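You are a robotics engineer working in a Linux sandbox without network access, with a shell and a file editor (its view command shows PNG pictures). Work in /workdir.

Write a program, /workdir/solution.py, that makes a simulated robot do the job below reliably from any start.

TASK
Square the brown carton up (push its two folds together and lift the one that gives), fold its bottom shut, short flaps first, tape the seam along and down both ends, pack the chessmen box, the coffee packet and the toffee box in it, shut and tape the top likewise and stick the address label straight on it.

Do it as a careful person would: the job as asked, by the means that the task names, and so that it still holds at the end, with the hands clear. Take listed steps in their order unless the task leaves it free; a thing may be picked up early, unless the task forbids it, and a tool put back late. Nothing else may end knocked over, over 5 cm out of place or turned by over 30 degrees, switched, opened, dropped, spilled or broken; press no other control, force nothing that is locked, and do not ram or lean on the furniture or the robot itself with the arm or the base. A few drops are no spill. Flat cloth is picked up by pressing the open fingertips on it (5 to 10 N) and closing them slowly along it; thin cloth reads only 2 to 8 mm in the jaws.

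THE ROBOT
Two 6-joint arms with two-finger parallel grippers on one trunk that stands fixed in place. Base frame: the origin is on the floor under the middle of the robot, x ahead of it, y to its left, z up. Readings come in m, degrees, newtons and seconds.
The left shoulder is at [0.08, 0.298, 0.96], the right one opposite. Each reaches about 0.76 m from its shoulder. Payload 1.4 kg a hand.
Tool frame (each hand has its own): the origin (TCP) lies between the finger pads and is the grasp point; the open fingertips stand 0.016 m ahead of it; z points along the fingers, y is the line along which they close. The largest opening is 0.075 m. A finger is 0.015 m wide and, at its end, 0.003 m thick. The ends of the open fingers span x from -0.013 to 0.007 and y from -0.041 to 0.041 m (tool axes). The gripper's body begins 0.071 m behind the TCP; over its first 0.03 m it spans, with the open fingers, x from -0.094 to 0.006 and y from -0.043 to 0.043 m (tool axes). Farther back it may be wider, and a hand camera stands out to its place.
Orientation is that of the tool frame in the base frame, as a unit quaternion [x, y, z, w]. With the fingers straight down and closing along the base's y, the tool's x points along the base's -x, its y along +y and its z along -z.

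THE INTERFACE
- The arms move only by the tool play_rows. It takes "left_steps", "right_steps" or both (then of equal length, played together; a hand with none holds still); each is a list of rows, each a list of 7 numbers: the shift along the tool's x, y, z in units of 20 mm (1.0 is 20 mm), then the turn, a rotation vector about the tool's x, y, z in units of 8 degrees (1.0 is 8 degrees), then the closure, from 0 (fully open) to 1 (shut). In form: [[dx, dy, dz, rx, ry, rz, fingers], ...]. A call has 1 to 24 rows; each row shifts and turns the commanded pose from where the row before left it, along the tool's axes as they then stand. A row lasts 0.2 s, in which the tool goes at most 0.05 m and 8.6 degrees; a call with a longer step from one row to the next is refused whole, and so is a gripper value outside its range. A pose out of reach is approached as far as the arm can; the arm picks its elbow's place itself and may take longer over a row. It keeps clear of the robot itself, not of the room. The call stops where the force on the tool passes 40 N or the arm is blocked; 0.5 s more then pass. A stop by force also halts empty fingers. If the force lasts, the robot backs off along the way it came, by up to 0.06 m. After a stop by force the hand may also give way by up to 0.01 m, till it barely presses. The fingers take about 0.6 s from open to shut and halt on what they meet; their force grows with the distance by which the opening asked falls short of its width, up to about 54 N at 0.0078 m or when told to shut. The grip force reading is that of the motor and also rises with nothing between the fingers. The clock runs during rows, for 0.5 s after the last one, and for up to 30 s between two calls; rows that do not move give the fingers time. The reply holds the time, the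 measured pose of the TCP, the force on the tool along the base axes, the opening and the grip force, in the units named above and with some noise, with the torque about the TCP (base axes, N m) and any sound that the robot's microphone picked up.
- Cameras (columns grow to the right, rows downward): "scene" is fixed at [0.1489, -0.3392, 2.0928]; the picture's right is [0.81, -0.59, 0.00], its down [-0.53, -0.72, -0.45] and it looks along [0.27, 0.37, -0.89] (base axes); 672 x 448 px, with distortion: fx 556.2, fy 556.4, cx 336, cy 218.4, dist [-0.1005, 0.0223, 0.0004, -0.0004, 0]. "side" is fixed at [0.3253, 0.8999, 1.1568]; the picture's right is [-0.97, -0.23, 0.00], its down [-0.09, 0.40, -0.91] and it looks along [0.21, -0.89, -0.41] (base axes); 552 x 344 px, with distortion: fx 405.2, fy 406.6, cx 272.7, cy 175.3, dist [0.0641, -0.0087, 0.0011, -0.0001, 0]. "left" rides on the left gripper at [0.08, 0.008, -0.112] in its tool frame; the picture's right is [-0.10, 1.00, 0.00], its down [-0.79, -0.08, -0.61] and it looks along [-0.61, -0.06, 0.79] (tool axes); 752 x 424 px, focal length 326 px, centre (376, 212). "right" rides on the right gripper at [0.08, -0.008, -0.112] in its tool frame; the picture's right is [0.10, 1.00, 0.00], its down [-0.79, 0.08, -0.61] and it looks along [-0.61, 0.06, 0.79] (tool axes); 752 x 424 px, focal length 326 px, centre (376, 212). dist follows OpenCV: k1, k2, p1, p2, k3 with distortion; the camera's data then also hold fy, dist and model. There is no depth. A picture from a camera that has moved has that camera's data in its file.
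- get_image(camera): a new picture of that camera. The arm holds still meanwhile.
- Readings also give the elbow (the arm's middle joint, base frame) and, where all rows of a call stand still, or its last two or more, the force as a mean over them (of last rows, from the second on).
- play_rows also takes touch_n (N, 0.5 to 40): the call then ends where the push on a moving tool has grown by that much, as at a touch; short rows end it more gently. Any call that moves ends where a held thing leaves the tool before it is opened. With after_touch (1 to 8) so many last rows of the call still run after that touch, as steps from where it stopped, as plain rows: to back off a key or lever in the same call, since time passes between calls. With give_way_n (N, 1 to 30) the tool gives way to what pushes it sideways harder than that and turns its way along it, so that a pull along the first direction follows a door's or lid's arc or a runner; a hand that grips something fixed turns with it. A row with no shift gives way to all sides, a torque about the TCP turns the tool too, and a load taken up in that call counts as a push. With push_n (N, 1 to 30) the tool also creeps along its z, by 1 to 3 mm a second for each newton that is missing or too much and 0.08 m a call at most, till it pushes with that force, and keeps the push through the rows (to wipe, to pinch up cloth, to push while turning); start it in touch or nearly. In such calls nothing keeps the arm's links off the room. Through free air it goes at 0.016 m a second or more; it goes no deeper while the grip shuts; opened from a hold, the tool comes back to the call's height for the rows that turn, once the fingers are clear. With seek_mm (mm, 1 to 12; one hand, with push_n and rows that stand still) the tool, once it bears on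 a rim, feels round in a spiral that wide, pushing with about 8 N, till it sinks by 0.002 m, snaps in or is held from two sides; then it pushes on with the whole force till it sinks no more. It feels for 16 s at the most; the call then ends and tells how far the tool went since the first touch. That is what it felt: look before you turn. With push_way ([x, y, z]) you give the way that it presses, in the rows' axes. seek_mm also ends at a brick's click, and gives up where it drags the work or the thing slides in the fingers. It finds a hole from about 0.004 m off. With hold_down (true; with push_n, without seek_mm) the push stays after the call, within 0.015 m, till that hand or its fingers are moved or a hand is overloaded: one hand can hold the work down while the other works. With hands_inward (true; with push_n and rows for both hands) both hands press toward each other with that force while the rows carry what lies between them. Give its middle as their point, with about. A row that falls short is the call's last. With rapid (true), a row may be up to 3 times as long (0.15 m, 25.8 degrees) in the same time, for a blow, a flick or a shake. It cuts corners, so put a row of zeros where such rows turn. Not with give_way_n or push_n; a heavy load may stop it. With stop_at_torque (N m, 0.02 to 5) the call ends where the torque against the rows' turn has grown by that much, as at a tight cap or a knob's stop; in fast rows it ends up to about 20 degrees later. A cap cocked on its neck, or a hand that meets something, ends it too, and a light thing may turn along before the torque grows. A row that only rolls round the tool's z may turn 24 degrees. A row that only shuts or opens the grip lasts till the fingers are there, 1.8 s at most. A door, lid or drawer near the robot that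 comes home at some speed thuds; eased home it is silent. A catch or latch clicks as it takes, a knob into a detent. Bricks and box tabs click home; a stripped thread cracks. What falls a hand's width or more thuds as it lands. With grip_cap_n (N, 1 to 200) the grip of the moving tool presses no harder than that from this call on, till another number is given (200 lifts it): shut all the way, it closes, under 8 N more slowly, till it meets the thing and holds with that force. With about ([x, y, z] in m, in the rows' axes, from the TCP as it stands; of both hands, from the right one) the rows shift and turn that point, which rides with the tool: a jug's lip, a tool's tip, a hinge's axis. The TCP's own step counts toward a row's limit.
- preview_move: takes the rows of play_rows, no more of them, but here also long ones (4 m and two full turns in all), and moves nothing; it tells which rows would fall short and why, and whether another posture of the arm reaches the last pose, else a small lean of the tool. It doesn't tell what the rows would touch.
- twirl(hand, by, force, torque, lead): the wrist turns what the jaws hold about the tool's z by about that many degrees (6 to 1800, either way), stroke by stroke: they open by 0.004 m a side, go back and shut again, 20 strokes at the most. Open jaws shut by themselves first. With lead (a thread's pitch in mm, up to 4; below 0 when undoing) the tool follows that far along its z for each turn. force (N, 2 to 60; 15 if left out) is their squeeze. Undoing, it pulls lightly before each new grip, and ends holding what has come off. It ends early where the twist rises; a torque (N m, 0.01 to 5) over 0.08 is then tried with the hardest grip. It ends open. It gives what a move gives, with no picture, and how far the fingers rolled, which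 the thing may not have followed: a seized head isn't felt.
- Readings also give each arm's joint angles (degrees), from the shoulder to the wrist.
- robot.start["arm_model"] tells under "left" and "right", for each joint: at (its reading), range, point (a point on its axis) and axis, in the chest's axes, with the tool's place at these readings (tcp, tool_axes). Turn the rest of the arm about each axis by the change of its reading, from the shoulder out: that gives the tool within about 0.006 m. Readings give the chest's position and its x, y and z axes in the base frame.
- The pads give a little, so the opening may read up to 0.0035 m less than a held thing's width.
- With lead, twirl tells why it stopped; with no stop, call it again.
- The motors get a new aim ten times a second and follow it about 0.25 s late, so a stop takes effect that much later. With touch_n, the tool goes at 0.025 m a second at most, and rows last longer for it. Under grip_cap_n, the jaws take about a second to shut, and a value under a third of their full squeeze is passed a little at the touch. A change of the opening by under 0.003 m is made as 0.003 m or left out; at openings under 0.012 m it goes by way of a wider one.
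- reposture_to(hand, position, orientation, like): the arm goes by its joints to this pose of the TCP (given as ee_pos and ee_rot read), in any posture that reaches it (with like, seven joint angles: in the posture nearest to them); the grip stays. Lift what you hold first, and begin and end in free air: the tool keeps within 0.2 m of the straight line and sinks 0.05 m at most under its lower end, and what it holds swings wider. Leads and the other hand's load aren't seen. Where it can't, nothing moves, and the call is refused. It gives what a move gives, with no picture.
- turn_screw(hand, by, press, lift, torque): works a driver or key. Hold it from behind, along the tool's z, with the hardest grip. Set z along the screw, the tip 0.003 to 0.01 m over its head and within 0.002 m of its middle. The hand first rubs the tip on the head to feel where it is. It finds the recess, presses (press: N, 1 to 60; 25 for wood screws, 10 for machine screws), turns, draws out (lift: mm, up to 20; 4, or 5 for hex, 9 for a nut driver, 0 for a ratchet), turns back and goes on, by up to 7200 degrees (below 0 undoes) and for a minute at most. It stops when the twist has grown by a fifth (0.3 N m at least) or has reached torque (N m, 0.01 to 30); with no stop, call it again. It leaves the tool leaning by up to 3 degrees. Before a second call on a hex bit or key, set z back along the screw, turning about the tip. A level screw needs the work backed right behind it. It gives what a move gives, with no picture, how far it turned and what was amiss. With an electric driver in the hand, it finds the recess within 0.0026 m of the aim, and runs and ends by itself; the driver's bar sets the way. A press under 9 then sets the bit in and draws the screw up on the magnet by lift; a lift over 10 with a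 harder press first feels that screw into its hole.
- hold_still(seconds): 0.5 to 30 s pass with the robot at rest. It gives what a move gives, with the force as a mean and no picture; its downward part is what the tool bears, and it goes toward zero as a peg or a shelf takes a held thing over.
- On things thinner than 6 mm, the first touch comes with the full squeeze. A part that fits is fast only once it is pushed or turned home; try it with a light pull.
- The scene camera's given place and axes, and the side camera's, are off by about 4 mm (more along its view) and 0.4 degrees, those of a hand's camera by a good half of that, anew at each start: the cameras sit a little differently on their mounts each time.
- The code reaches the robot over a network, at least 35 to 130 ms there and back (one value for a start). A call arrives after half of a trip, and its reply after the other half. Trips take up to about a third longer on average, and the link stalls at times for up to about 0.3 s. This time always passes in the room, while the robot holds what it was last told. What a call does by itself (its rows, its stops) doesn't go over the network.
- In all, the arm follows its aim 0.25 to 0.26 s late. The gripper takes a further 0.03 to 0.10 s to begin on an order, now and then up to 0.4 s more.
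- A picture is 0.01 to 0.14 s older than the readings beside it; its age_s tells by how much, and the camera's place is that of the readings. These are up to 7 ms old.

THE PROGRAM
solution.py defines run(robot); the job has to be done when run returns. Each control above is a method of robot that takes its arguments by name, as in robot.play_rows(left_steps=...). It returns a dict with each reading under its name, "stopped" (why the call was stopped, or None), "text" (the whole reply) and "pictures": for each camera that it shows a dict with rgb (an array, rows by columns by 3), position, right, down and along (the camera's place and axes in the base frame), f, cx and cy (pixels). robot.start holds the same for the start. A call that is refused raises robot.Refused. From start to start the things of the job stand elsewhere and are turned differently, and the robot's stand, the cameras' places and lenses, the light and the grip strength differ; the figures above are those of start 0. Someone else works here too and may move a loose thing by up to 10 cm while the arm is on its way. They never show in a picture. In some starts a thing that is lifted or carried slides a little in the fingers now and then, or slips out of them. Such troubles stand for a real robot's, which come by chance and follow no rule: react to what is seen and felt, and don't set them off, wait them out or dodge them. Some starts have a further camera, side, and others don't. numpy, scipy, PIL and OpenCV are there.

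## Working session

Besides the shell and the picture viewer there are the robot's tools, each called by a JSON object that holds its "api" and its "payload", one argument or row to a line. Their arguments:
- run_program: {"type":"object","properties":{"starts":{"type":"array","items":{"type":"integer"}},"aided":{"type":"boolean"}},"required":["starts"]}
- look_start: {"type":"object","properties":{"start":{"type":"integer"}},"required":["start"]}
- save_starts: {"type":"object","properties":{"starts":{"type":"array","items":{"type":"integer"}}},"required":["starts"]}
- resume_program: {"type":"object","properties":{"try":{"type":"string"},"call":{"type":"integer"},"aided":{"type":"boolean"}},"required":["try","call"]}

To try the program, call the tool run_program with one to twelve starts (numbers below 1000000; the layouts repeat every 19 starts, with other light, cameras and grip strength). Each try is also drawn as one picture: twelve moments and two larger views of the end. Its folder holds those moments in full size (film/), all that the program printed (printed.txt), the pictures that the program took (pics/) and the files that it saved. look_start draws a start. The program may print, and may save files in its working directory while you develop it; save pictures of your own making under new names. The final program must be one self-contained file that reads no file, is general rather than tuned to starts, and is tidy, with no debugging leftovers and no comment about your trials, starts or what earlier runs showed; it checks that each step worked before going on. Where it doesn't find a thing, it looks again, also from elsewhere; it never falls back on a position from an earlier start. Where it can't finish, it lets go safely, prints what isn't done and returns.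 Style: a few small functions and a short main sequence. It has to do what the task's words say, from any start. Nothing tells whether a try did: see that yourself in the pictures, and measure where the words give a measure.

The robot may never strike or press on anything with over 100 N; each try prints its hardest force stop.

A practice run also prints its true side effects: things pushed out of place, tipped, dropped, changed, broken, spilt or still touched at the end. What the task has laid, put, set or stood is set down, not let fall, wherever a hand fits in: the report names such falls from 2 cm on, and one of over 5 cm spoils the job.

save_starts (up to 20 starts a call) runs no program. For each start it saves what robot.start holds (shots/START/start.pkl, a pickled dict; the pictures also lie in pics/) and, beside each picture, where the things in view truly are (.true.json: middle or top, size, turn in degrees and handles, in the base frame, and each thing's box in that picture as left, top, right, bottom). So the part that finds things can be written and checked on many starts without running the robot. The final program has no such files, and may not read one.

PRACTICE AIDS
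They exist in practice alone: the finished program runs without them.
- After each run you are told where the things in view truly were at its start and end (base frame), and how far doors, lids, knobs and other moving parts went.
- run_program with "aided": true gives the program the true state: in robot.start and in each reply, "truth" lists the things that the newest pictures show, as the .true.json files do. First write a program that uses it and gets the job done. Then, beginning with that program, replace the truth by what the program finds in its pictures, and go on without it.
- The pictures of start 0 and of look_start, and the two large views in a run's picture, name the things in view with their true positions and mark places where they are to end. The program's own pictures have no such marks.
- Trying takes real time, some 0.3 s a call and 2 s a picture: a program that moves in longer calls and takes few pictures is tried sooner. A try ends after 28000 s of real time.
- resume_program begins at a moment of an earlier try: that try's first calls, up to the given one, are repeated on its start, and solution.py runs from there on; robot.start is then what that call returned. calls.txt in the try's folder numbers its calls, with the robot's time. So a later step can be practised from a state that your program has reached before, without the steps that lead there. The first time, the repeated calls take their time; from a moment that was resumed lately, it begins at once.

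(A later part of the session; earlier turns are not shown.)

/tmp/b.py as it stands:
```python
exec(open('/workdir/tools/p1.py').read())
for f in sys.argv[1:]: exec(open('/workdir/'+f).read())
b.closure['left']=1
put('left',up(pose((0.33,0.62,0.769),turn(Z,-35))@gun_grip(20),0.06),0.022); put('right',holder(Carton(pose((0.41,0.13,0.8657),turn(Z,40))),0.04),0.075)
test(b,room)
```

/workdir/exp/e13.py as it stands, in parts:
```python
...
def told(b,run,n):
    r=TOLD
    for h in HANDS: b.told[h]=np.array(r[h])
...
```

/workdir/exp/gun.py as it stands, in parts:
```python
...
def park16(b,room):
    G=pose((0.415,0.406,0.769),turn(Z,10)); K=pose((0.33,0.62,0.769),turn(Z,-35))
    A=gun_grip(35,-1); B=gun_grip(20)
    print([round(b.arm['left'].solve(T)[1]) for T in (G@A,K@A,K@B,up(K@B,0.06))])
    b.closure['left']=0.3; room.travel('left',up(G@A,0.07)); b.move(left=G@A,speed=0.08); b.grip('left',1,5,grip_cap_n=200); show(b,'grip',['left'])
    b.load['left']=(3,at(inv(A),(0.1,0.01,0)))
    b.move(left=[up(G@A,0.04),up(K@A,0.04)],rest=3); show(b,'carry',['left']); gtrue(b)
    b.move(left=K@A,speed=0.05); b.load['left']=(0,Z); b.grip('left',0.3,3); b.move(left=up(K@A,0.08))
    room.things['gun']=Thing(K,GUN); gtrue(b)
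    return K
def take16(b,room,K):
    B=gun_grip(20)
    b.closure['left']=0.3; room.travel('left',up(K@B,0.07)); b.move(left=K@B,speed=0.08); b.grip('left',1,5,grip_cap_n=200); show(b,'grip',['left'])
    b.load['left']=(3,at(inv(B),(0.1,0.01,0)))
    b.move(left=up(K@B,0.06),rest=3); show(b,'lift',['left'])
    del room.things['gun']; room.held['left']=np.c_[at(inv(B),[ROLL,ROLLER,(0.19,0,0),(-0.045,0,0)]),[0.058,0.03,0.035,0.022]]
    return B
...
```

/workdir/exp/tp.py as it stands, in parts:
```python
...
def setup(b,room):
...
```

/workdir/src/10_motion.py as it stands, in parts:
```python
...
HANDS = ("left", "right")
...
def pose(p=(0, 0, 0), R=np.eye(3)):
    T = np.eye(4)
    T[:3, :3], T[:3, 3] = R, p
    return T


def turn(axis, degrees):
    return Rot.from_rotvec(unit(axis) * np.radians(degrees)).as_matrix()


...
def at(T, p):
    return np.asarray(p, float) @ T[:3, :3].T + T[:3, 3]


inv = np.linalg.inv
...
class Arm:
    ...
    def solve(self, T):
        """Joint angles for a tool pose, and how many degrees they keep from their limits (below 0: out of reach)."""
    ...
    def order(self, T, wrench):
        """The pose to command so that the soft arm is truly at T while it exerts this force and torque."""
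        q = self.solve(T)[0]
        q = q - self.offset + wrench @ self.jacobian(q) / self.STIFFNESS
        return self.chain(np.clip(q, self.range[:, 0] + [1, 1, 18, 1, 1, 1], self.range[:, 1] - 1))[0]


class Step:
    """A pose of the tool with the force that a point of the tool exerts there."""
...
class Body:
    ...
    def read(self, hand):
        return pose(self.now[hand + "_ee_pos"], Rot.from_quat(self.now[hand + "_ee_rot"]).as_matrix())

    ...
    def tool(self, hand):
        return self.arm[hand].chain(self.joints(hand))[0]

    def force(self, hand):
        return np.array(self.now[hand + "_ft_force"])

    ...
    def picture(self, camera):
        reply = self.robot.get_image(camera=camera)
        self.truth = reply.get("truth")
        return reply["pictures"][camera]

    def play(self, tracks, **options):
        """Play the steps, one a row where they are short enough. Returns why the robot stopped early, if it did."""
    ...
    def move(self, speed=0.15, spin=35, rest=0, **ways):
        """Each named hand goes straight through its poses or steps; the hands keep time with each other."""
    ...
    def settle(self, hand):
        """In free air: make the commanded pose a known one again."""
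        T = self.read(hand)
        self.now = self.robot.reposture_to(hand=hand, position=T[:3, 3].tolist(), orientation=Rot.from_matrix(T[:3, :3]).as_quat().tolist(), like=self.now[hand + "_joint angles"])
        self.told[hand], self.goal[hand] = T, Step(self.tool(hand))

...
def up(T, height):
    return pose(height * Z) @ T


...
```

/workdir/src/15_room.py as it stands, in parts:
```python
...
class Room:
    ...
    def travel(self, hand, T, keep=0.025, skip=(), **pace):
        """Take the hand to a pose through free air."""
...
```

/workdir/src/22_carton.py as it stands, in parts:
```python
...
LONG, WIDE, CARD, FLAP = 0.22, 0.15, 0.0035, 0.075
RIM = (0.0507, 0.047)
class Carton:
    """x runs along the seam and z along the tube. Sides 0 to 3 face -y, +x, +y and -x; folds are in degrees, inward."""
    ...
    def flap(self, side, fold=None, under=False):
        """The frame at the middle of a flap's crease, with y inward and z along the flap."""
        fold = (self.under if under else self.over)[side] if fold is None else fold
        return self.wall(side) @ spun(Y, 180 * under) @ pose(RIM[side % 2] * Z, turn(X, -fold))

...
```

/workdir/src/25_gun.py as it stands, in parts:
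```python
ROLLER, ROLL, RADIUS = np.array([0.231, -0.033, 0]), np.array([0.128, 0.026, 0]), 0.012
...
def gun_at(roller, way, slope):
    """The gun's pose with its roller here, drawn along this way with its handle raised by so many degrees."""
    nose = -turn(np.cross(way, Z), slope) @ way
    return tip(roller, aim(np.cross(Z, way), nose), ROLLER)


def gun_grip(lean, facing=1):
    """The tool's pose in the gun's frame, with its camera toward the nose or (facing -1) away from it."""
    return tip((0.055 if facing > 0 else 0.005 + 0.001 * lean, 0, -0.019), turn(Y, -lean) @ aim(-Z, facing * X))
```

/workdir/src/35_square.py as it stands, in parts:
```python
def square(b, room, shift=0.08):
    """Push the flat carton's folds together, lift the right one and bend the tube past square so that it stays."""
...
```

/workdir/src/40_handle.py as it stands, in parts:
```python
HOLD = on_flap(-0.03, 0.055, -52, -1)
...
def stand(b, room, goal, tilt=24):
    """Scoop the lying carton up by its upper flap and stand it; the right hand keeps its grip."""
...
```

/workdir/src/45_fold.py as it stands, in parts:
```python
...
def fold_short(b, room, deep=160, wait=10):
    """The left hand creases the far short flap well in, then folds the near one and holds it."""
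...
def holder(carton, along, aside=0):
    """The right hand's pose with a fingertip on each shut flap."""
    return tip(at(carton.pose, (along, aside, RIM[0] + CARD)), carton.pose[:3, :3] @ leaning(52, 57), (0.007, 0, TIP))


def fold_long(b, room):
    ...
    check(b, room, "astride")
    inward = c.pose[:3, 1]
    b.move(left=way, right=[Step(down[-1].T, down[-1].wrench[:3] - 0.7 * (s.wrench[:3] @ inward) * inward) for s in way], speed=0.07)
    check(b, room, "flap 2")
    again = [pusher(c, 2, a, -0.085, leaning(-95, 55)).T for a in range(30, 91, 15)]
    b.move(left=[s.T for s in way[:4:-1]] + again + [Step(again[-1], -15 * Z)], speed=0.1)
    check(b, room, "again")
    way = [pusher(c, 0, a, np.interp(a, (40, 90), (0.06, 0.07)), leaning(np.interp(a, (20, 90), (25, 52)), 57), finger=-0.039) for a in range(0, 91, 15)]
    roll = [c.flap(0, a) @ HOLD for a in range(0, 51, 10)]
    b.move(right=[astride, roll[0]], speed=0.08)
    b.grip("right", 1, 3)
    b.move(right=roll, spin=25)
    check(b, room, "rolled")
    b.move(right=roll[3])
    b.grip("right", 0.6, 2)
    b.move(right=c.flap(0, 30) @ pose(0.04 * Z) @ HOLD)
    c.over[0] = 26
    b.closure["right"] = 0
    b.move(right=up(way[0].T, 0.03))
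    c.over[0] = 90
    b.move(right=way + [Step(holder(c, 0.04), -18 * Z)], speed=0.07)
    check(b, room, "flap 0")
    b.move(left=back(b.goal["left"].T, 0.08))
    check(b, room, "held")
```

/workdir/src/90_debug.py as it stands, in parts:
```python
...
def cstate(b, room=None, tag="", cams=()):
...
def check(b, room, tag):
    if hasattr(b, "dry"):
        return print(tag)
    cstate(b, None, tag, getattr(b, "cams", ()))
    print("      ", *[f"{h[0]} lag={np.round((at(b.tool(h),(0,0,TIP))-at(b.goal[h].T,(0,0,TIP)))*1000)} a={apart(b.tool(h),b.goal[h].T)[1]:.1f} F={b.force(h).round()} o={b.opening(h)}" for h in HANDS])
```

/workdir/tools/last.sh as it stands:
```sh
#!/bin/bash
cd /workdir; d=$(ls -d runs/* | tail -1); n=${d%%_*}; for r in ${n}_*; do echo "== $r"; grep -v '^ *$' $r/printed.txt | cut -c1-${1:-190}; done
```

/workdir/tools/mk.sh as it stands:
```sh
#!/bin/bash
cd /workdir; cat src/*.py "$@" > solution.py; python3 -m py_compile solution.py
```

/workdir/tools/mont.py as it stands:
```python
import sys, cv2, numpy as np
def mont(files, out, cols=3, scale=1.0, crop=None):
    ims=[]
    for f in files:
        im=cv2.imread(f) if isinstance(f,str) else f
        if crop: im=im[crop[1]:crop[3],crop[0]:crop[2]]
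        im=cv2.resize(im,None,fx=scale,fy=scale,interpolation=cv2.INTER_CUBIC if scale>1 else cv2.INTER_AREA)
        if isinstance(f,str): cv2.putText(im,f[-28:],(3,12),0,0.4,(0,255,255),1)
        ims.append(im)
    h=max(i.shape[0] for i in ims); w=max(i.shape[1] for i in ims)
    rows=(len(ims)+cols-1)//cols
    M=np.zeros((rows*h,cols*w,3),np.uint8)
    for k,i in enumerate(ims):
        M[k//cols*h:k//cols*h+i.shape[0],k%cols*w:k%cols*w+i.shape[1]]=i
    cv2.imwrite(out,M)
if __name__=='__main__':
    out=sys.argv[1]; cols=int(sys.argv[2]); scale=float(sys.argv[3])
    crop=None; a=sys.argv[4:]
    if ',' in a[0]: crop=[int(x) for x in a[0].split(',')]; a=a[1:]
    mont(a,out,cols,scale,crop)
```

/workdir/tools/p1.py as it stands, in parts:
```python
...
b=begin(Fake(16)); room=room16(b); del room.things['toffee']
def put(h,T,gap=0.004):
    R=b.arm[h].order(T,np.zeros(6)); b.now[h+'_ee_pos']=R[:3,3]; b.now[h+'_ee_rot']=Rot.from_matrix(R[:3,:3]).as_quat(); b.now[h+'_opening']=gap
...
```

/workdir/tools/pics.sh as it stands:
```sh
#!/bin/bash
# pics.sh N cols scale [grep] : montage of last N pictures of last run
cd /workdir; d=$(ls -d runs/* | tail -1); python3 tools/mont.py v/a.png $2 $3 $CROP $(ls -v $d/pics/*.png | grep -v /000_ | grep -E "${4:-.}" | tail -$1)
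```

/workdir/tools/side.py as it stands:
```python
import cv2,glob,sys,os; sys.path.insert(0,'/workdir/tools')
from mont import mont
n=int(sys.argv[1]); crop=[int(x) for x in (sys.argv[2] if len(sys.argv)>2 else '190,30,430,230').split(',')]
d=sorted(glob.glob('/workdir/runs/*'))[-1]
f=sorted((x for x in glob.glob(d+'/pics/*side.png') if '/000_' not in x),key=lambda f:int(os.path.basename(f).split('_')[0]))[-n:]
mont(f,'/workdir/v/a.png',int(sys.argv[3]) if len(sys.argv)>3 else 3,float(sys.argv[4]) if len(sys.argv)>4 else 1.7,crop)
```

{"api": "resume_program", "payload": {
  "try": "044_start16",
  "call": 79,
  "aided": true
}}

```text
start 16: the program ran to its end; ended at 220 s after 17 calls; force stops 0; side effects: parcel gun is still touched; picture: runs/048_start16/film.png
truly, at the start (base frame, m): brown carton middle [0.425, 0.19, 0.742], turned -90.0 degrees; chessmen box middle [0.528, -0.234, 0.761], turned 90.0 degrees; brown carton inside top [0.38, 0.19, 0.818], turned -90.0 degrees; coffee packet middle [0.655, -0.317, 0.76], turned -19.0 degrees; toffee box middle [0.601, 0.009, 0.757], turned 64.0 degrees; address label middle [0.355, -0.255, 0.815], turned -90.0 degrees; brown carton front bottom flap middle [0.336, 0.19, 0.742], turned to 0.0 degrees (shut 90.0, open 0.0); brown carton back bottom flap middle [0.336, 0.04, 0.751], turned to 0.0 degrees (shut 90.0, open 0.0); brown carton left bottom flap middle [0.34, 0.225, 0.748], turned to 0.0 degrees (shut 90.0, open 0.0); brown carton right bottom flap middle [0.34, 0.005, 0.744], turned to -0.0 degrees (shut 90.0, open 0.0); brown carton back wall middle [0.425, 0.04, 0.751], turned to 178.0 degrees (shut 90.0, open 0.0); brown carton left wall middle [0.425, 0.225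, 0.748], turned to 2.0 degrees (shut 90.0, open 0.0); brown carton right wall middle [0.425, 0.005, 0.744], turned to 2.0 degrees (shut 90.0, open 0.0); brown carton front top flap middle [0.514, 0.19, 0.742], turned to 0.0 degrees (shut 90.0, open 0.0); brown carton back top flap middle [0.514, 0.04, 0.751], turned to 0.0 degrees (shut 90.0, open 0.0); brown carton left top flap middle [0.51, 0.225, 0.748], turned to 0.0 degrees (shut 90.0, open 0.0)
truly, at the end (base frame, m): brown carton middle [0.373, 0.194, 0.866], turned -141.0 degrees; chessmen box middle [0.528, -0.234, 0.761], turned 90.0 degrees; brown carton inside top [0.421, 0.134, 0.911], turned -141.0 degrees; coffee packet middle [0.655, -0.317, 0.76], turned -19.0 degrees; toffee box middle [0.601, 0.009, 0.757], turned 64.0 degrees; address label middle [0.355, -0.255, 0.815], turned -90.0 degrees; red tape gun middle [0.547, 0.232, 1.067], turned -140.0 degrees; brown carton right wall middle [0.334, 0.065, 0.866], turned to 90.3 degrees (shut 90.0, open 0.0); brown carton right bottom flap middle [0.363, 0.089, 0.913], turned to 90.0 degrees (shut 90.0, open 0.0); brown carton back bottom flap middle [0.446, 0.105, 0.917], turned to 90.3 degrees (shut 90.0, open 0.0); brown carton back wall middle [0.47, 0.075, 0.866], turned to 89.7 degrees (shut 90.0, open 0.0); brown carton right top flap middle [0.334, 0.065, 0.782], turned to 0.0 degrees (shut 90.0, open 0.0); brown carton left bottom flap middle [0.479, 0.18, 0.913], turned to 90.2 degrees (shut 90.0, open 0.0); brown carton front bottom flap middle [0.397, 0.164, 0.917], turned to 90.3 degrees (shut 90.0, open 0.0); brown carton left wall middle [0.509, 0.204, 0.866], turned to 90.3 degrees (shut 90.0, open 0.0); brown carton back top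 flap middle [0.469, 0.076, 0.778], turned to 2.5 degrees (shut 90.0, open 0.0)
truly, parts that move: brown carton front bottom flap turns from 90 (shut) to 0 (open) degrees: 0 at the start, 0 to 90.4 on the way, 90.3 at the end; brown carton back bottom flap turns from 90 (shut) to 0 (open) degrees: 0 at the start, 0 to 90.3 on the way, 90.3 at the end; brown carton left bottom flap turns from 90 (shut) to 0 (open) degrees: 0 at the start, 0 to 90.3 on the way, 90.2 at the end; brown carton right bottom flap turns from 90 (shut) to 0 (open) degrees: -0 at the start, -0 to 90 on the way, 90 at the end; brown carton back wall turns from 90 (shut) to 0 (open) degrees: 178 at the start, 89.7 to 178 on the way, 89.7 at the end; brown carton left wall turns from 90 (shut) to 0 (open) degrees: 2 at the start, 2 to 90.3 on the way, 90.3 at the end; brown carton right wall turns from 90 (shut) to 0 (open) degrees: 2 at the start, 2 to 90.3 on the way, 90.3 at the end; brown carton front top flap turns from 90 (shut) to 0 (open) degrees: 0 at the start, 0 to 5.8 on the way, 3.3 at the end
```

```bash
cd /workdir && tools/last.sh; tools/pics.sh 4 2 0.9
```

```text
== runs/048_start16
near roller [-147.    5.  -57.] F [-0. -1.  0.]  [(-62, 89)] # 81
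press roller [-117.    3.  -56.] F [-6.  2. -6.]  [(-60, 90)] # 82
up roller [-117.    2.  -36.] F [-4.  0. -7.] rip [(-40, 90)] # 83
up roller [-117.    1.   -8.] F [ -5.   4. -10.] rip [(-12, 90)] # 84
top roller [-91.  -0.  12.] F [-2.  1. -5.]  [(7, 90)] # 85
5 roller [-91.   1.  10.] F [-2.  3. -1.] rip [(7, 90)] # 86
12 roller [-91.   1.   8.] F [-0.  2. 11.]  [(7, 91)] # 87
let go #88 c=[0.421 0.135 0.865] yaw=38 z=[-0. -0.  1.] a=90 un=[2. 1. 3. 0.] ov=[90. 90. 90. 90.]
       l lag=[ 3.  2. -3.] a=1.3 F=[ 0.  0. 12.] o=0.022 r lag=[ 4.  2. -1.] a=0.3 F=[-0.  0. -1.] o=0.0749
 roller [-91.   0.   8.] F [ 1.  0. 12.]  [(7, 91)] # 88
   chose [1. 1.] right ()
mid roller [-25.   1.   7.] F [-3. -0.  7.] rip, rip [(6, 90)] # 92
 #92 c=[0.421 0.135 0.865] yaw=39 z=[-0.  0.  1.] a=90 un=[2. 1. 3. 0.] ov=[90. 90. 90. 90.]
       l lag=[ 3.  3. -5.] a=1.5 F=[-2. -2.  7.] o=0.022 r lag=[ 3.  2. -1.] a=0.3 F=[0. 0. 1.] o=0.0749
end roller [107.  -1.   3.] F [-10.   1.   4.] rip, rip, rip, rip [(5, 90)] # 94
 #94 c=[0.421 0.135 0.865] yaw=39 z=[-0.  0.  1.] a=90 un=[2. 1. 3. 0.] ov=[90. 90. 90. 90.]
       l lag=[ 7.  4. -6.] a=2.2 F=[-9. -6.  4.] o=0.022 r lag=[ 3.  2. -1.] a=0.3 F=[ 0. -0.  0.] o=0.0749
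```

View /workdir/v/a.png

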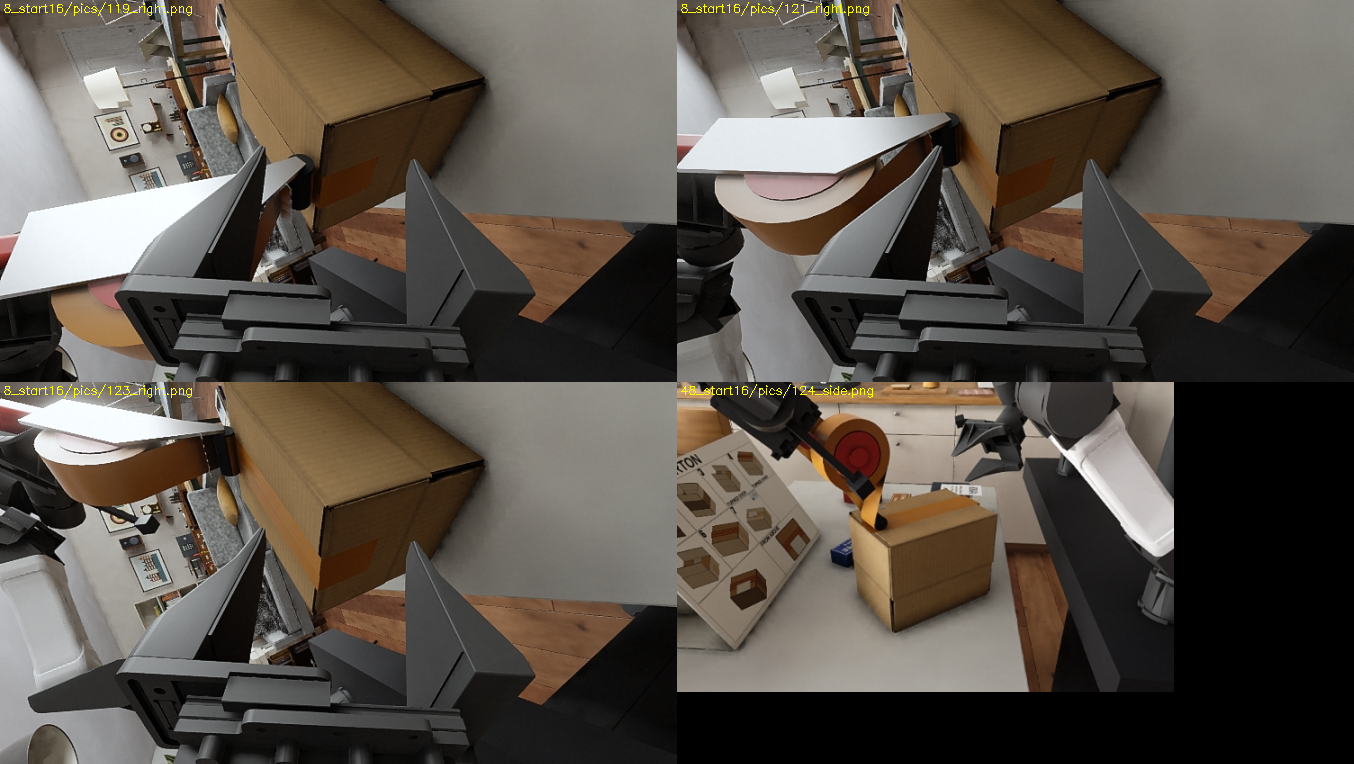

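```bash
cd /workdir
cat > exp/e16.py <<'E'
FIRST=94
def test(b,room):
    c,B,g,rep=setup(b,room)
    e=LONG/2+CARD+RADIUS
    s=b.goal['left']=g(0.095,RADIUS,45,(1.5,0,-12)); b.told['left']=b.arm['left'].order(s.T,s.wrench+Step(s.T,3*Z,b.load['left'][1]).wrench)
    if hasattr(b,'dry'): put('left',s.T,0.022); b.goal['right']=Step(up(holder(c,-0.1),0.03))
    else: b.settle('right')
    room.travel('right',up(holder(c,-0.02),0.03)); b.move(right=[holder(c,-0.02),Step(holder(c,-0.02),-18*Z)],speed=0.06)
    b.move(left=[g(0.108,RADIUS,42,-5*Z),g(0.115,RADIUS,42,-1*Z),g(e-0.003,RADIUS-0.003,42),g(e,-0.006,42,-1*X),g(e,-0.01,42,-6*X)],speed=0.03); rep('corner',('side',))
    b.move(left=g(e,-0.06,42,-6*X),speed=0.03); rep('down',('side',))
    for s in (50,56,62,68):
        b.move(left=g(e,-0.06,s,-6*X),speed=0.03); rep(s,('side',))
    b.move(left=g(e+0.005,-0.06,68),speed=0.03); rep('off',('side',))
    b.move(left=g(e+0.03,-0.06,68),speed=0.03); rep('away',('side',)); check(b,room,'')
E
python3 /tmp/b.py exp/gun.py exp/tp.py exp/e16.py; tools/mk.sh exp/gun.py exp/tp.py exp/e16.py
```

```text
     right rows 3 margin 51@2 room 39@2 other 56@2 
     right rows 8 margin 51@0 room 25@3 other 53@3 
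     left rows 16 margin -17@10 room -27@12 other 55@0 [-15.  63.  14.  70.  16.  -6.]
corner
     left rows 9 margin -8@0 room -22@0 other 82@0 [-15.  65.  14.  68.  16.  -6.]
down
     left rows 5 margin 17@0 room -22@4 other 78@4 
50
     left rows 4 margin 21@0 room -27@3 other 66@3 
56
     left rows 4 margin 24@0 room -33@3 other 54@3 
62
     left rows 4 margin 27@0 room -37@2 other 42@3 
68
     left rows 3 margin 30@2 room -37@0 other 43@0 
off
     left rows 5 margin 28@4 room -28@0 other 51@0 
away
```

{"api": "resume_program", "payload": {
  "try": "048_start16",
  "call": 94,
  "aided": true
}}

```text
start 16: the program ran to its end; ended at 242 s after 19 calls; force stops 0; side effects: parcel back bottom is still touched; parcel front bottom is still touched; parcel gun is still touched; picture: runs/049_start16/film.png
truly, at the start (base frame, m): brown carton middle [0.425, 0.19, 0.742], turned -90.0 degrees; chessmen box middle [0.528, -0.234, 0.761], turned 90.0 degrees; brown carton inside top [0.38, 0.19, 0.818], turned -90.0 degrees; coffee packet middle [0.655, -0.317, 0.76], turned -19.0 degrees; toffee box middle [0.601, 0.009, 0.757], turned 64.0 degrees; address label middle [0.355, -0.255, 0.815], turned -90.0 degrees; brown carton front bottom flap middle [0.336, 0.19, 0.742], turned to 0.0 degrees (shut 90.0, open 0.0); brown carton back bottom flap middle [0.336, 0.04, 0.751], turned to 0.0 degrees (shut 90.0, open 0.0); brown carton left bottom flap middle [0.34, 0.225, 0.748], turned to 0.0 degrees (shut 90.0, open 0.0); brown carton right bottom flap middle [0.34, 0.005, 0.744], turned to -0.0 degrees (shut 90.0, open 0.0); brown carton back wall middle [0.425, 0.04, 0.751], turned to 178.0 degrees (shut 90.0, open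 0.0); brown carton left wall middle [0.425, 0.225, 0.748], turned to 2.0 degrees (shut 90.0, open 0.0); brown carton right wall middle [0.425, 0.005, 0.744], turned to 2.0 degrees (shut 90.0, open 0.0); brown carton front top flap middle [0.514, 0.19, 0.742], turned to 0.0 degrees (shut 90.0, open 0.0); brown carton back top flap middle [0.514, 0.04, 0.751], turned to 0.0 degrees (shut 90.0, open 0.0); brown carton left top flap middle [0.51, 0.225, 0.748], turned to 0.0 degrees (shut 90.0, open 0.0)
truly, at the end (base frame, m): brown carton middle [0.373, 0.194, 0.866], turned -141.0 degrees; chessmen box middle [0.528, -0.234, 0.761], turned 90.0 degrees; brown carton inside top [0.421, 0.134, 0.911], turned -141.0 degrees; coffee packet middle [0.655, -0.317, 0.76], turned -19.0 degrees; toffee box middle [0.601, 0.009, 0.757], turned 64.0 degrees; address label middle [0.355, -0.255, 0.815], turned -90.0 degrees; brown carton back bottom flap middle [0.446, 0.104, 0.917], turned to 90.3 degrees (shut 90.0, open 0.0); brown carton right bottom flap middle [0.364, 0.088, 0.913], turned to 90.0 degrees (shut 90.0, open 0.0); brown carton front bottom flap middle [0.397, 0.164, 0.917], turned to 90.3 degrees (shut 90.0, open 0.0); red tape gun middle [0.487, 0.199, 1.063], turned -143.0 degrees; brown carton back wall middle [0.47, 0.074, 0.866], turned to 89.7 degrees (shut 90.0, open 0.0); brown carton left bottom flap middle [0.479, 0.18, 0.913], turned to 90.2 degrees (shut 90.0, open 0.0); brown carton right wall middle [0.334, 0.064, 0.866], turned to 90.3 degrees (shut 90.0, open 0.0); brown carton left wall middle [0.509, 0.204, 0.866], turned to 90.3 degrees (shut 90.0, open 0.0); brown carton back top flap middle [0.469, 0.076, 0.778], turned to 3.1 degrees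 (shut 90.0, open 0.0); brown carton right top flap middle [0.334, 0.064, 0.781], turned to 0.0 degrees (shut 90.0, open 0.0)
truly, parts that move: brown carton front bottom flap turns from 90 (shut) to 0 (open) degrees: 0 at the start, 0 to 90.4 on the way, 90.3 at the end; brown carton back bottom flap turns from 90 (shut) to 0 (open) degrees: 0 at the start, 0 to 90.3 on the way, 90.3 at the end; brown carton left bottom flap turns from 90 (shut) to 0 (open) degrees: 0 at the start, 0 to 90.3 on the way, 90.2 at the end; brown carton right bottom flap turns from 90 (shut) to 0 (open) degrees: -0 at the start, -0 to 90 on the way, 90 at the end; brown carton back wall turns from 90 (shut) to 0 (open) degrees: 178 at the start, 89.7 to 178 on the way, 89.7 at the end; brown carton left wall turns from 90 (shut) to 0 (open) degrees: 2 at the start, 2 to 90.3 on the way, 90.3 at the end; brown carton right wall turns from 90 (shut) to 0 (open) degrees: 2 at the start, 2 to 90.3 on the way, 90.3 at the end; brown carton front top flap turns from 90 (shut) to 0 (open) degrees: 0 at the start, 0 to 5.8 on the way, 2.7 at the end
```

```bash
cd /workdir && tools/last.sh; python3 tools/side.py 8 140,90,260,230 4 2.8
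```

```text
== runs/049_start16
corner roller [54. 16. 10.] F [-8.  3. -4.] rip [(6, 87)] # 98
down roller [49. 11.  6.] F [ 7. -0.  1.] rip [(7, 90)] # 100
50 roller [32. 13.  6.] F [ 9. -1.  4.] rip [(6, 90)] # 102
56 roller [18. 16.  5.] F [ 6. -1.  6.] rip [(5, 91)] # 104
62 roller [ 3. 16.  4.] F [ 4. -1.  7.]  [(5, 91)] # 106
68 roller [-15.  17.   3.] F [ 5. -1. 12.]  [(5, 92)] # 108
off roller [12.  9. -3.] F [-10.   3.   9.] rip [(5, 92)] # 110
away roller [39.  6. -4.] F [-4.  2. 12.] rip [(5, 93)] # 112
 #113 c=[0.422 0.134 0.865] yaw=39 z=[-0. -0.  1.] a=90 un=[3. 0. 3. 0.] ov=[90. 90. 90. 90.]
       l lag=[-47. -29.  31.] a=22.7 F=[-4. -1. 12.] o=0.0227 r lag=[ -1.  -6. -14.] a=2.3 F=[ 0.  0. 19.] o=0.0749
```

View /workdir/v/a.png

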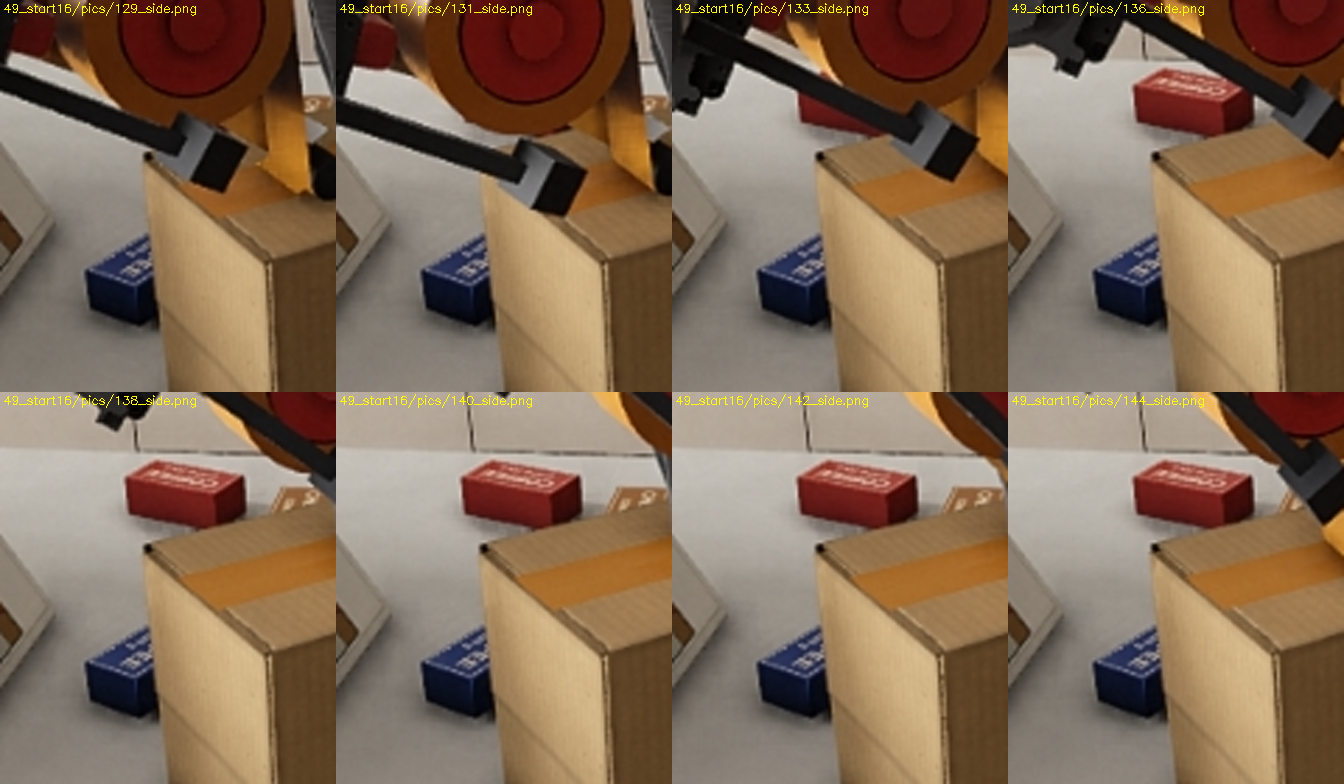

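```bash
cd /workdir && cat > /tmp/c.py <<'E'
exec(open('/workdir/tools/p1.py').read())
arm=b.arm['left']; arm.offset*=0
e=LONG/2+CARD+RADIUS
key=[(-e-0.02,-0.055,84),(-e,0.012,80),(-0.098,0.012,72),(0.1,0.012,50),(e+0.01,0.012,45),(e,-0.06,43),(e+0.02,-0.06,68)]
for zc in (0.8657,0.7945):
  for lean in (10,20,30,40):
    B=gun_grip(lean)
    print('z',zc,'lean',lean)
    for x,y in ((0.38,0.08),(0.38,0.17),(0.45,0.08),(0.45,0.17)):
        row=[]
        for psi in (30,40,50,60,70,80):
            C=pose((x,y,zc),turn(Z,psi)); S_=[arm.solve(C@gun_at((a,0,z+RIM[0]+CARD),X,s)@B) for a,z,s in key]
            ms=[m for q,m in S_]; row.append(f'{min(ms):4.0f}@{np.argmin(ms)}')
        print('   ',x,y,*row)
E
python3 /tmp/c.py
```

```text
z 0.8657 lean 10
    0.38 0.08   16@5   21@5   27@5   34@4   32@6   22@5
    0.38 0.17    7@5   11@5   16@5   21@5   26@4   29@6
    0.45 0.08   -6@4   23@5   29@5   37@4   44@4   35@5
    0.45 0.17  -47@4   14@5   19@5   26@5   32@4   39@4
z 0.8657 lean 20
    0.38 0.08  -15@4   18@5   23@5   28@5   34@5   32@5
    0.38 0.17  -86@4  -13@4   15@5   18@5   22@5   27@5
    0.45 0.08  -89@4  -17@4   24@5   31@5   38@5   45@5
    0.45 0.17 -158@4  -72@4   -0@4   21@5   27@5   33@5
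z 0.8657 lean 30
    0.38 0.08  -94@4  -24@4   22@5   26@5   30@5   35@5
    0.38 0.17 -148@4  -85@4  -21@4   19@5   22@5   25@5
    0.45 0.08 -179@4  -96@4  -22@4   27@5   33@5   39@5
    0.45 0.17 -233@4 -156@4  -79@4   -8@4   25@5   29@5
z 0.8657 lean 40
    0.38 0.08 -159@4  -90@4  -24@4   19@4   29@5   33@5
    0.38 0.17 -196@4 -139@4  -80@4  -21@4    8@4   24@4
    0.45 0.08 -251@4 -172@4  -93@4  -20@4   31@5   30@1
    0.45 0.17 -290@4 -221@4 -149@4  -77@4   -9@4   29@5
z 0.7945 lean 10
    0.38 0.08   14@0   19@0   26@0   32@6   22@6   13@6
    0.38 0.17    6@0    7@0   11@0   17@0   25@0   18@6
    0.45 0.08   16@5   23@5   29@5   37@4   31@5   23@5
    0.45 0.17  -17@4   14@5   19@5   25@0   32@4   30@5
z 0.7945 lean 20
    0.38 0.08   14@5   18@5   23@5   28@5   32@6   23@6
    0.38 0.17  -48@4   12@5   15@5   18@5   22@5   27@5
    0.45 0.08  -54@4   17@4   24@5   31@5   38@5   36@6
    0.45 0.17 -121@4  -37@4   17@5   21@5   27@5   33@5
z 0.7945 lean 30
    0.38 0.08  -54@4   15@4   22@5   26@5   30@5   34@6
    0.38 0.17 -108@4  -45@4   12@4   19@5   22@5   25@5
    0.45 0.08 -139@4  -57@4   16@4   27@5   33@5   39@5
    0.45 0.17 -194@4 -116@4  -40@4   21@5   25@5   29@5
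z 0.7945 lean 40
    0.38 0.08 -116@4  -48@4   14@4   26@5   29@5   33@5
    0.38 0.17 -154@4  -97@4  -37@4    5@4   25@5   26@5
    0.45 0.08 -209@4 -129@4  -51@4   21@4   31@5   36@5
    0.45 0.17 -248@4 -179@4 -107@4  -35@4   26@4   29@5
```

```bash
cd /workdir && cat > /tmp/c.py <<'E'
exec(open('/workdir/tools/p1.py').read())
import io,contextlib
del room.things['gun']
for h in HANDS: b.arm[h].offset*=0
room.travel=lambda h,T,**k: b.play({h:[Step(T)]})
for zc in (0.8657,0.7945):
  for x,y in ((0.38,0.08),(0.38,0.16),(0.45,0.08),(0.45,0.16)):
    row=[]
    for psi in (40,48,56):
        c=room.things['carton']=Carton(pose((x,y,zc),turn(Z,psi)),90,[90*(zc<0.8)]*4)
        b.closure['right']=1
        f=io.StringIO()
        with contextlib.redirect_stdout(f):
            b.play({'right':[Step(c.flap(0,0)@HOLD)]}); fold_short(b,room); fold_long(b,room)
        L=f.getvalue().split('\n'); ms=[(int(re.search(r'margin (-?\d+)',l)[1]),next(k for k in L[i:] if 'rows' not in k)) for i,l in enumerate(L) if 'rows' in l]
        row.append(str(sorted(ms)[:2]))
    print(zc,x,y,*row)
E
python3 /tmp/c.py
```

```text
0.8657 0.38 0.08 [(14, 'flap 3'), (24, 'astride')] [(12, 'flap 3'), (30, 'astride')] [(10, 'flap 3'), (29, 'flap 1')]
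0.8657 0.38 0.16 [(14, 'astride'), (19, 'flap 3')] [(17, 'flap 3'), (21, 'astride')] [(15, 'flap 3'), (17, 'flap 0')]
0.8657 0.45 0.08 [(8, 'flap 3'), (11, 'flap 1')] [(6, 'flap 3'), (23, 'flap 0')] [(-6, 'flap 0'), (4, 'flap 3')]
0.8657 0.45 0.16 [(4, 'flap 0'), (12, 'astride')] [(-20, 'flap 0'), (2, 'flap 0')] [(-49, 'flap 0'), (-19, 'flap 0')]
0.7945 0.38 0.08 [(18, 'astride'), (18, 'flap 2')] [(20, 'astride'), (20, 'flap 2')] [(23, 'astride'), (23, 'flap 2')]
0.7945 0.38 0.16 [(16, 'astride'), (16, 'flap 2')] [(14, 'astride'), (14, 'flap 2')] [(15, 'astride'), (15, 'flap 2')]
0.7945 0.45 0.08 [(26, 'flap 3'), (28, 'astride')] [(24, 'flap 3'), (28, 'astride')] [(15, 'flap 0'), (22, 'flap 3')]
0.7945 0.45 0.16 [(24, 'flap 0'), (25, 'astride')] [(0, 'flap 0'), (23, 'astride')] [(-28, 'flap 0'), (12, 'flap 0')]
```

```bash
cd /workdir && sed -i 's/roll = \[c.flap(0, a) @ HOLD for a in range(0, 51, 10)\]/roll = [c.flap(0, a) @ on_flap(-0.055, 0.053, -58, -1) for a in range(0, 51, 10)]/; s/b.move(right=c.flap(0, 30) @ pose(0.04 \* Z) @ HOLD)/b.move(right=pose(0.04 * c.flap(0, 30)[:3, 2]) @ roll[3])/' src/45_fold.py && python3 /tmp/c.py | head -4
cat > src/50_tape.py <<'E'


def tape(b, room, B):
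    """The left hand draws the gun up the near end, along the seam and down the far end; the right hand holds the carton."""
    c = room.things["carton"]
    end = LONG / 2 + CARD + RADIUS

    def roller(x, z, slope, force=(0, 0, 0)):
        return Step(c.pose @ gun_at((x, 0, z + RIM[0] + CARD), X, slope) @ B, c.pose[:3, :3] @ force, at(inv(B), ROLLER))

    def rep(tag):
        if hasattr(b, "dry"):
            return print(tag)
        P = at(inv(c.pose) @ b.tool("left") @ inv(B), ROLLER) - (RIM[0] + CARD) * Z
        print(tag, "#", b.robot.n, (P * 1000).round(), (b.force("left") @ c.pose[:3, :3]).round(), b.now.get("heard", ""))
        for k in getattr(b, "cams", ()):
            b.picture(k)

    room.travel("left", roller(-end - 0.025, -0.055, 84).T, keep=0.02)
    b.move(left=[roller(-end, -0.055, 84), roller(-end, -0.055, 84, 6 * X)], speed=0.03, rest=3)
    b.move(left=roller(-end, -0.008, 84, 5.5 * X), speed=0.03)
    rep("up")
    b.move(left=[roller(-end, -0.002, 84, 2 * X), roller(0.005 - end, RADIUS, 80, X), roller(-0.1, RADIUS, 72, 0.5 * X), roller(-0.1, RADIUS, 72, -12 * Z)], speed=0.03)
    rep("top")
    b.move(right=[b.goal["right"].T, up(b.goal["right"].T, 0.02), up(holder(c, 0, -0.17), 0.03)], speed=0.1)
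    b.move(left=[roller(-0.03, RADIUS, 62, (0.5, 0, -12)), roller(0.09, RADIUS, 50, (0.5, 0, -12))], speed=0.04)
    rep("end")
    b.move(right=[up(holder(c, -0.02), 0.03), holder(c, -0.02), Step(holder(c, -0.02), -18 * Z)], speed=0.1)
    b.move(left=[roller(0.108, RADIUS, 48, -6 * Z), roller(0.115, RADIUS, 47), roller(end + 0.012, RADIUS, 45)], speed=0.03)
    rep("past")
    b.move(left=[roller(end + 0.012, -0.008, 43), roller(end, -0.008, 43), roller(end, -0.01, 43, -6 * X)], speed=0.03)
    rep("corner")
    b.move(left=roller(end, -0.062, 43, -6 * X), speed=0.03)
    rep("down")
    for s in (52, 60, 68):
        b.move(left=roller(end, -0.062, s, -6 * X), speed=0.03)
        rep(s)
    b.move(left=roller(end + 0.005, -0.062, 68), speed=0.03)
    rep("off")
    b.move(left=roller(end + 0.03, -0.062, 68), speed=0.03)
    rep("away")
E
sed -i 's/gun_grip(20)/gun_grip(10)/g' exp/gun.py
cat > exp/e12.py <<'E'
def test(b,room):
    cstate(b,room,'',('scene','side'))
    K=park16(b,room)
    square(b,room); cstate(b,room,'',('side',))
    stand(b,room,pose((0.40,0.13,0.8657),turn(Z,48))); check(b,room,'stood')
    fold_short(b,room); fold_long(b,room)
    B=take16(b,room,K); cstate(b,room,'',('side',)); b.cams=('side',); tape(b,room,B)
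E
tools/mk.sh exp/gun.py exp/e12.py
```

```text
0.8657 0.38 0.08 [(14, 'flap 3'), (24, 'astride')] [(12, 'flap 3'), (30, 'astride')] [(10, 'flap 3'), (29, 'flap 1')]
0.8657 0.38 0.16 [(14, 'astride'), (19, 'flap 3')] [(17, 'flap 3'), (21, 'astride')] [(15, 'flap 3'), (17, 'flap 0')]
0.8657 0.45 0.08 [(8, 'flap 3'), (11, 'flap 1')] [(6, 'flap 3'), (23, 'flap 0')] [(-6, 'flap 0'), (4, 'flap 3')]
0.8657 0.45 0.16 [(4, 'flap 0'), (12, 'astride')] [(-20, 'flap 0'), (2, 'flap 0')] [(-49, 'flap 0'), (-19, 'flap 0')]
```

{"api": "run_program", "payload": {
  "starts": [16],
  "aided": true
}}

```text
start 16: the program ran to its end; ended at 224 s after 95 calls; force stops 0; side effects: parcel back bottom is still touched; parcel front bottom is still touched; parcel gun is still touched; picture: runs/050_start16/film.png
truly, at the start (base frame, m): brown carton middle [0.425, 0.19, 0.742], turned -90.0 degrees; chessmen box middle [0.528, -0.234, 0.761], turned 90.0 degrees; brown carton inside top [0.38, 0.19, 0.818], turned -90.0 degrees; coffee packet middle [0.655, -0.317, 0.76], turned -19.0 degrees; toffee box middle [0.601, 0.009, 0.757], turned 64.0 degrees; address label middle [0.355, -0.255, 0.815], turned -90.0 degrees; brown carton front bottom flap middle [0.336, 0.19, 0.742], turned to 0.0 degrees (shut 90.0, open 0.0); brown carton back bottom flap middle [0.336, 0.04, 0.751], turned to 0.0 degrees (shut 90.0, open 0.0); brown carton left bottom flap middle [0.34, 0.225, 0.748], turned to 0.0 degrees (shut 90.0, open 0.0); brown carton right bottom flap middle [0.34, 0.005, 0.744], turned to -0.0 degrees (shut 90.0, open 0.0); brown carton back wall middle [0.425, 0.04, 0.751], turned to 178.0 degrees (shut 90.0, open 0.0); brown carton left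 wall middle [0.425, 0.225, 0.748], turned to 2.0 degrees (shut 90.0, open 0.0); brown carton right wall middle [0.425, 0.005, 0.744], turned to 2.0 degrees (shut 90.0, open 0.0); brown carton front top flap middle [0.514, 0.19, 0.742], turned to 0.0 degrees (shut 90.0, open 0.0); brown carton back top flap middle [0.514, 0.04, 0.751], turned to 0.0 degrees (shut 90.0, open 0.0); brown carton left top flap middle [0.51, 0.225, 0.748], turned to 0.0 degrees (shut 90.0, open 0.0)
truly, at the end (base frame, m): brown carton middle [0.355, 0.188, 0.866], turned -133.0 degrees; chessmen box middle [0.528, -0.234, 0.761], turned 90.0 degrees; brown carton inside top [0.41, 0.135, 0.911], turned -133.0 degrees; coffee packet middle [0.655, -0.317, 0.76], turned -19.0 degrees; toffee box middle [0.601, 0.009, 0.757], turned 64.0 degrees; address label middle [0.355, -0.255, 0.815], turned -90.0 degrees; brown carton front bottom flap middle [0.382, 0.162, 0.917], turned to 90.3 degrees (shut 90.0, open 0.0); brown carton right bottom flap middle [0.36, 0.081, 0.913], turned to 90.0 degrees (shut 90.0, open 0.0); brown carton back bottom flap middle [0.438, 0.108, 0.917], turned to 90.3 degrees (shut 90.0, open 0.0); red tape gun middle [0.519, 0.252, 1.008], turned -130.0 degrees; brown carton left bottom flap middle [0.461, 0.188, 0.912], turned to 91.4 degrees (shut 90.0, open 0.0); brown carton back wall middle [0.466, 0.082, 0.866], turned to 90.3 degrees (shut 90.0, open 0.0); brown carton right wall middle [0.334, 0.053, 0.866], turned to 89.7 degrees (shut 90.0, open 0.0); brown carton left wall middle [0.487, 0.216, 0.866], turned to 89.7 degrees (shut 90.0, open 0.0); brown carton back top flap middle [0.463, 0.084, 0.778], turned to 5.2 degrees (shut 90.0, open 0.0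); brown carton front top flap middle [0.355, 0.187, 0.778], turned to 1.7 degrees (shut 90.0, open 0.0)
truly, parts that move: brown carton front bottom flap turns from 90 (shut) to 0 (open) degrees: 0 at the start, 0 to 90.4 on the way, 90.3 at the end; brown carton back bottom flap turns from 90 (shut) to 0 (open) degrees: 0 at the start, -11.1 to 90.3 on the way, 90.3 at the end; brown carton left bottom flap turns from 90 (shut) to 0 (open) degrees: 0 at the start, 0 to 151.5 on the way, 91.4 at the end; brown carton right bottom flap turns from 90 (shut) to 0 (open) degrees: -0 at the start, -0 to 100.4 on the way, 90 at the end; brown carton back wall turns from 90 (shut) to 0 (open) degrees: 178 at the start, 45 to 178 on the way, 90.3 at the end; brown carton left wall turns from 90 (shut) to 0 (open) degrees: 2 at the start, 2 to 135 on the way, 89.7 at the end; brown carton right wall turns from 90 (shut) to 0 (open) degrees: 2 at the start, 2 to 135 on the way, 89.7 at the end; brown carton front top flap turns from 90 (shut) to 0 (open) degrees: 0 at the start, 0 to 9.8 on the way, 1.7 at the end
```

```bash
cd /workdir && tools/last.sh | grep -v lag= | tail -n +14; python3 tools/side.py 8 150,90,270,230 4 2.8
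```

```text
stood #32 c=[0.397 0.128 0.87 ] yaw=49 z=[0.01 0.02 1.  ] a=90 un=[0. 1. 0. 0.] ov=[ 0. -0.  0.  0.]
gripped #35 c=[0.397 0.127 0.87 ] yaw=48 z=[0.01 0.02 1.  ] a=91 un=[0. 1. 0. 0.] ov=[0. 1. 0. 0.]
rolled #36 c=[0.399 0.126 0.869] yaw=49 z=[0.01 0.01 1.  ] a=90 un=[0. 1. 0. 0.] ov=[-10.  51.   0.   0.]
free #39 c=[0.398 0.128 0.869] yaw=48 z=[0.01 0.02 1.  ] a=91 un=[0. 1. 0. 0.] ov=[ 0. 23.  0.  0.]
flap 1 #41 c=[0.4   0.136 0.868] yaw=49 z=[0.01 0.01 1.  ] a=85 un=[2. 1. 1. 0.] ov=[-11. 149.   0.   0.]
flap 3 #45 c=[0.41  0.135 0.869] yaw=46 z=[-0.02  0.02  1.  ] a=87 un=[-0.  1.  1.  0.] ov=[ -2.  92.   0. 100.]
astride #49 c=[0.407 0.138 0.866] yaw=46 z=[0. 0. 1.] a=90 un=[-0.  1.  1.  0.] ov=[ 0. 91.  0. 89.]
flap 2 #50 c=[0.412 0.134 0.866] yaw=46 z=[-0.  0.  1.] a=90 un=[4. 1. 1. 0.] ov=[ 3. 91. 90. 91.]
again #52 c=[0.412 0.135 0.866] yaw=47 z=[-0.  0.  1.] a=90 un=[4. 1. 1. 0.] ov=[ 2. 91. 90. 91.]
rolled #55 c=[0.409 0.137 0.865] yaw=47 z=[ 0. -0.  1.] a=90 un=[4. 1. 4. 0.] ov=[48. 92. 90. 90.]
flap 0 #60 c=[0.402 0.143 0.865] yaw=47 z=[-0.  0.  1.] a=90 un=[-3.  1. 10.  0.] ov=[90. 92. 90. 90.]
held #61 c=[0.406 0.14  0.865] yaw=47 z=[-0.  0.  1.] a=90 un=[0. 1. 7. 0.] ov=[90. 92. 90. 90.]
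 #67 c=[0.406 0.14  0.865] yaw=47 z=[-0.  0.  1.] a=90 un=[0. 1. 7. 0.] ov=[90. 92. 90. 90.]
up # 71 [-119.    5.  -12.] [-3. -1. -8.] rip, rip
top # 73 [-97.   2.   6.] [-1.  1.  8.] rip
end # 77 [86.  2.  6.] [-5.  4.  5.] rip, rip
past # 80 [142.  -2.   9.] [-2.  1. -4.] rip
corner # 82 [125.   0. -11.] [10. -1. -2.] rip
down # 84 [125.   0. -65.] [ 6.  1. -2.] rip
52 # 86 [126.   0. -64.] [13. -2. -1.] snap
60 # 88 [133.  -4. -59.] [12. -1.  2.] 
68 # 90 [137.  -8. -54.] [11. -2.  4.] 
off # 92 [148.  -6. -58.] [-3.  4. -3.] 
away # 94 [159.  -0. -63.] [-6.  4. -6.] 
```

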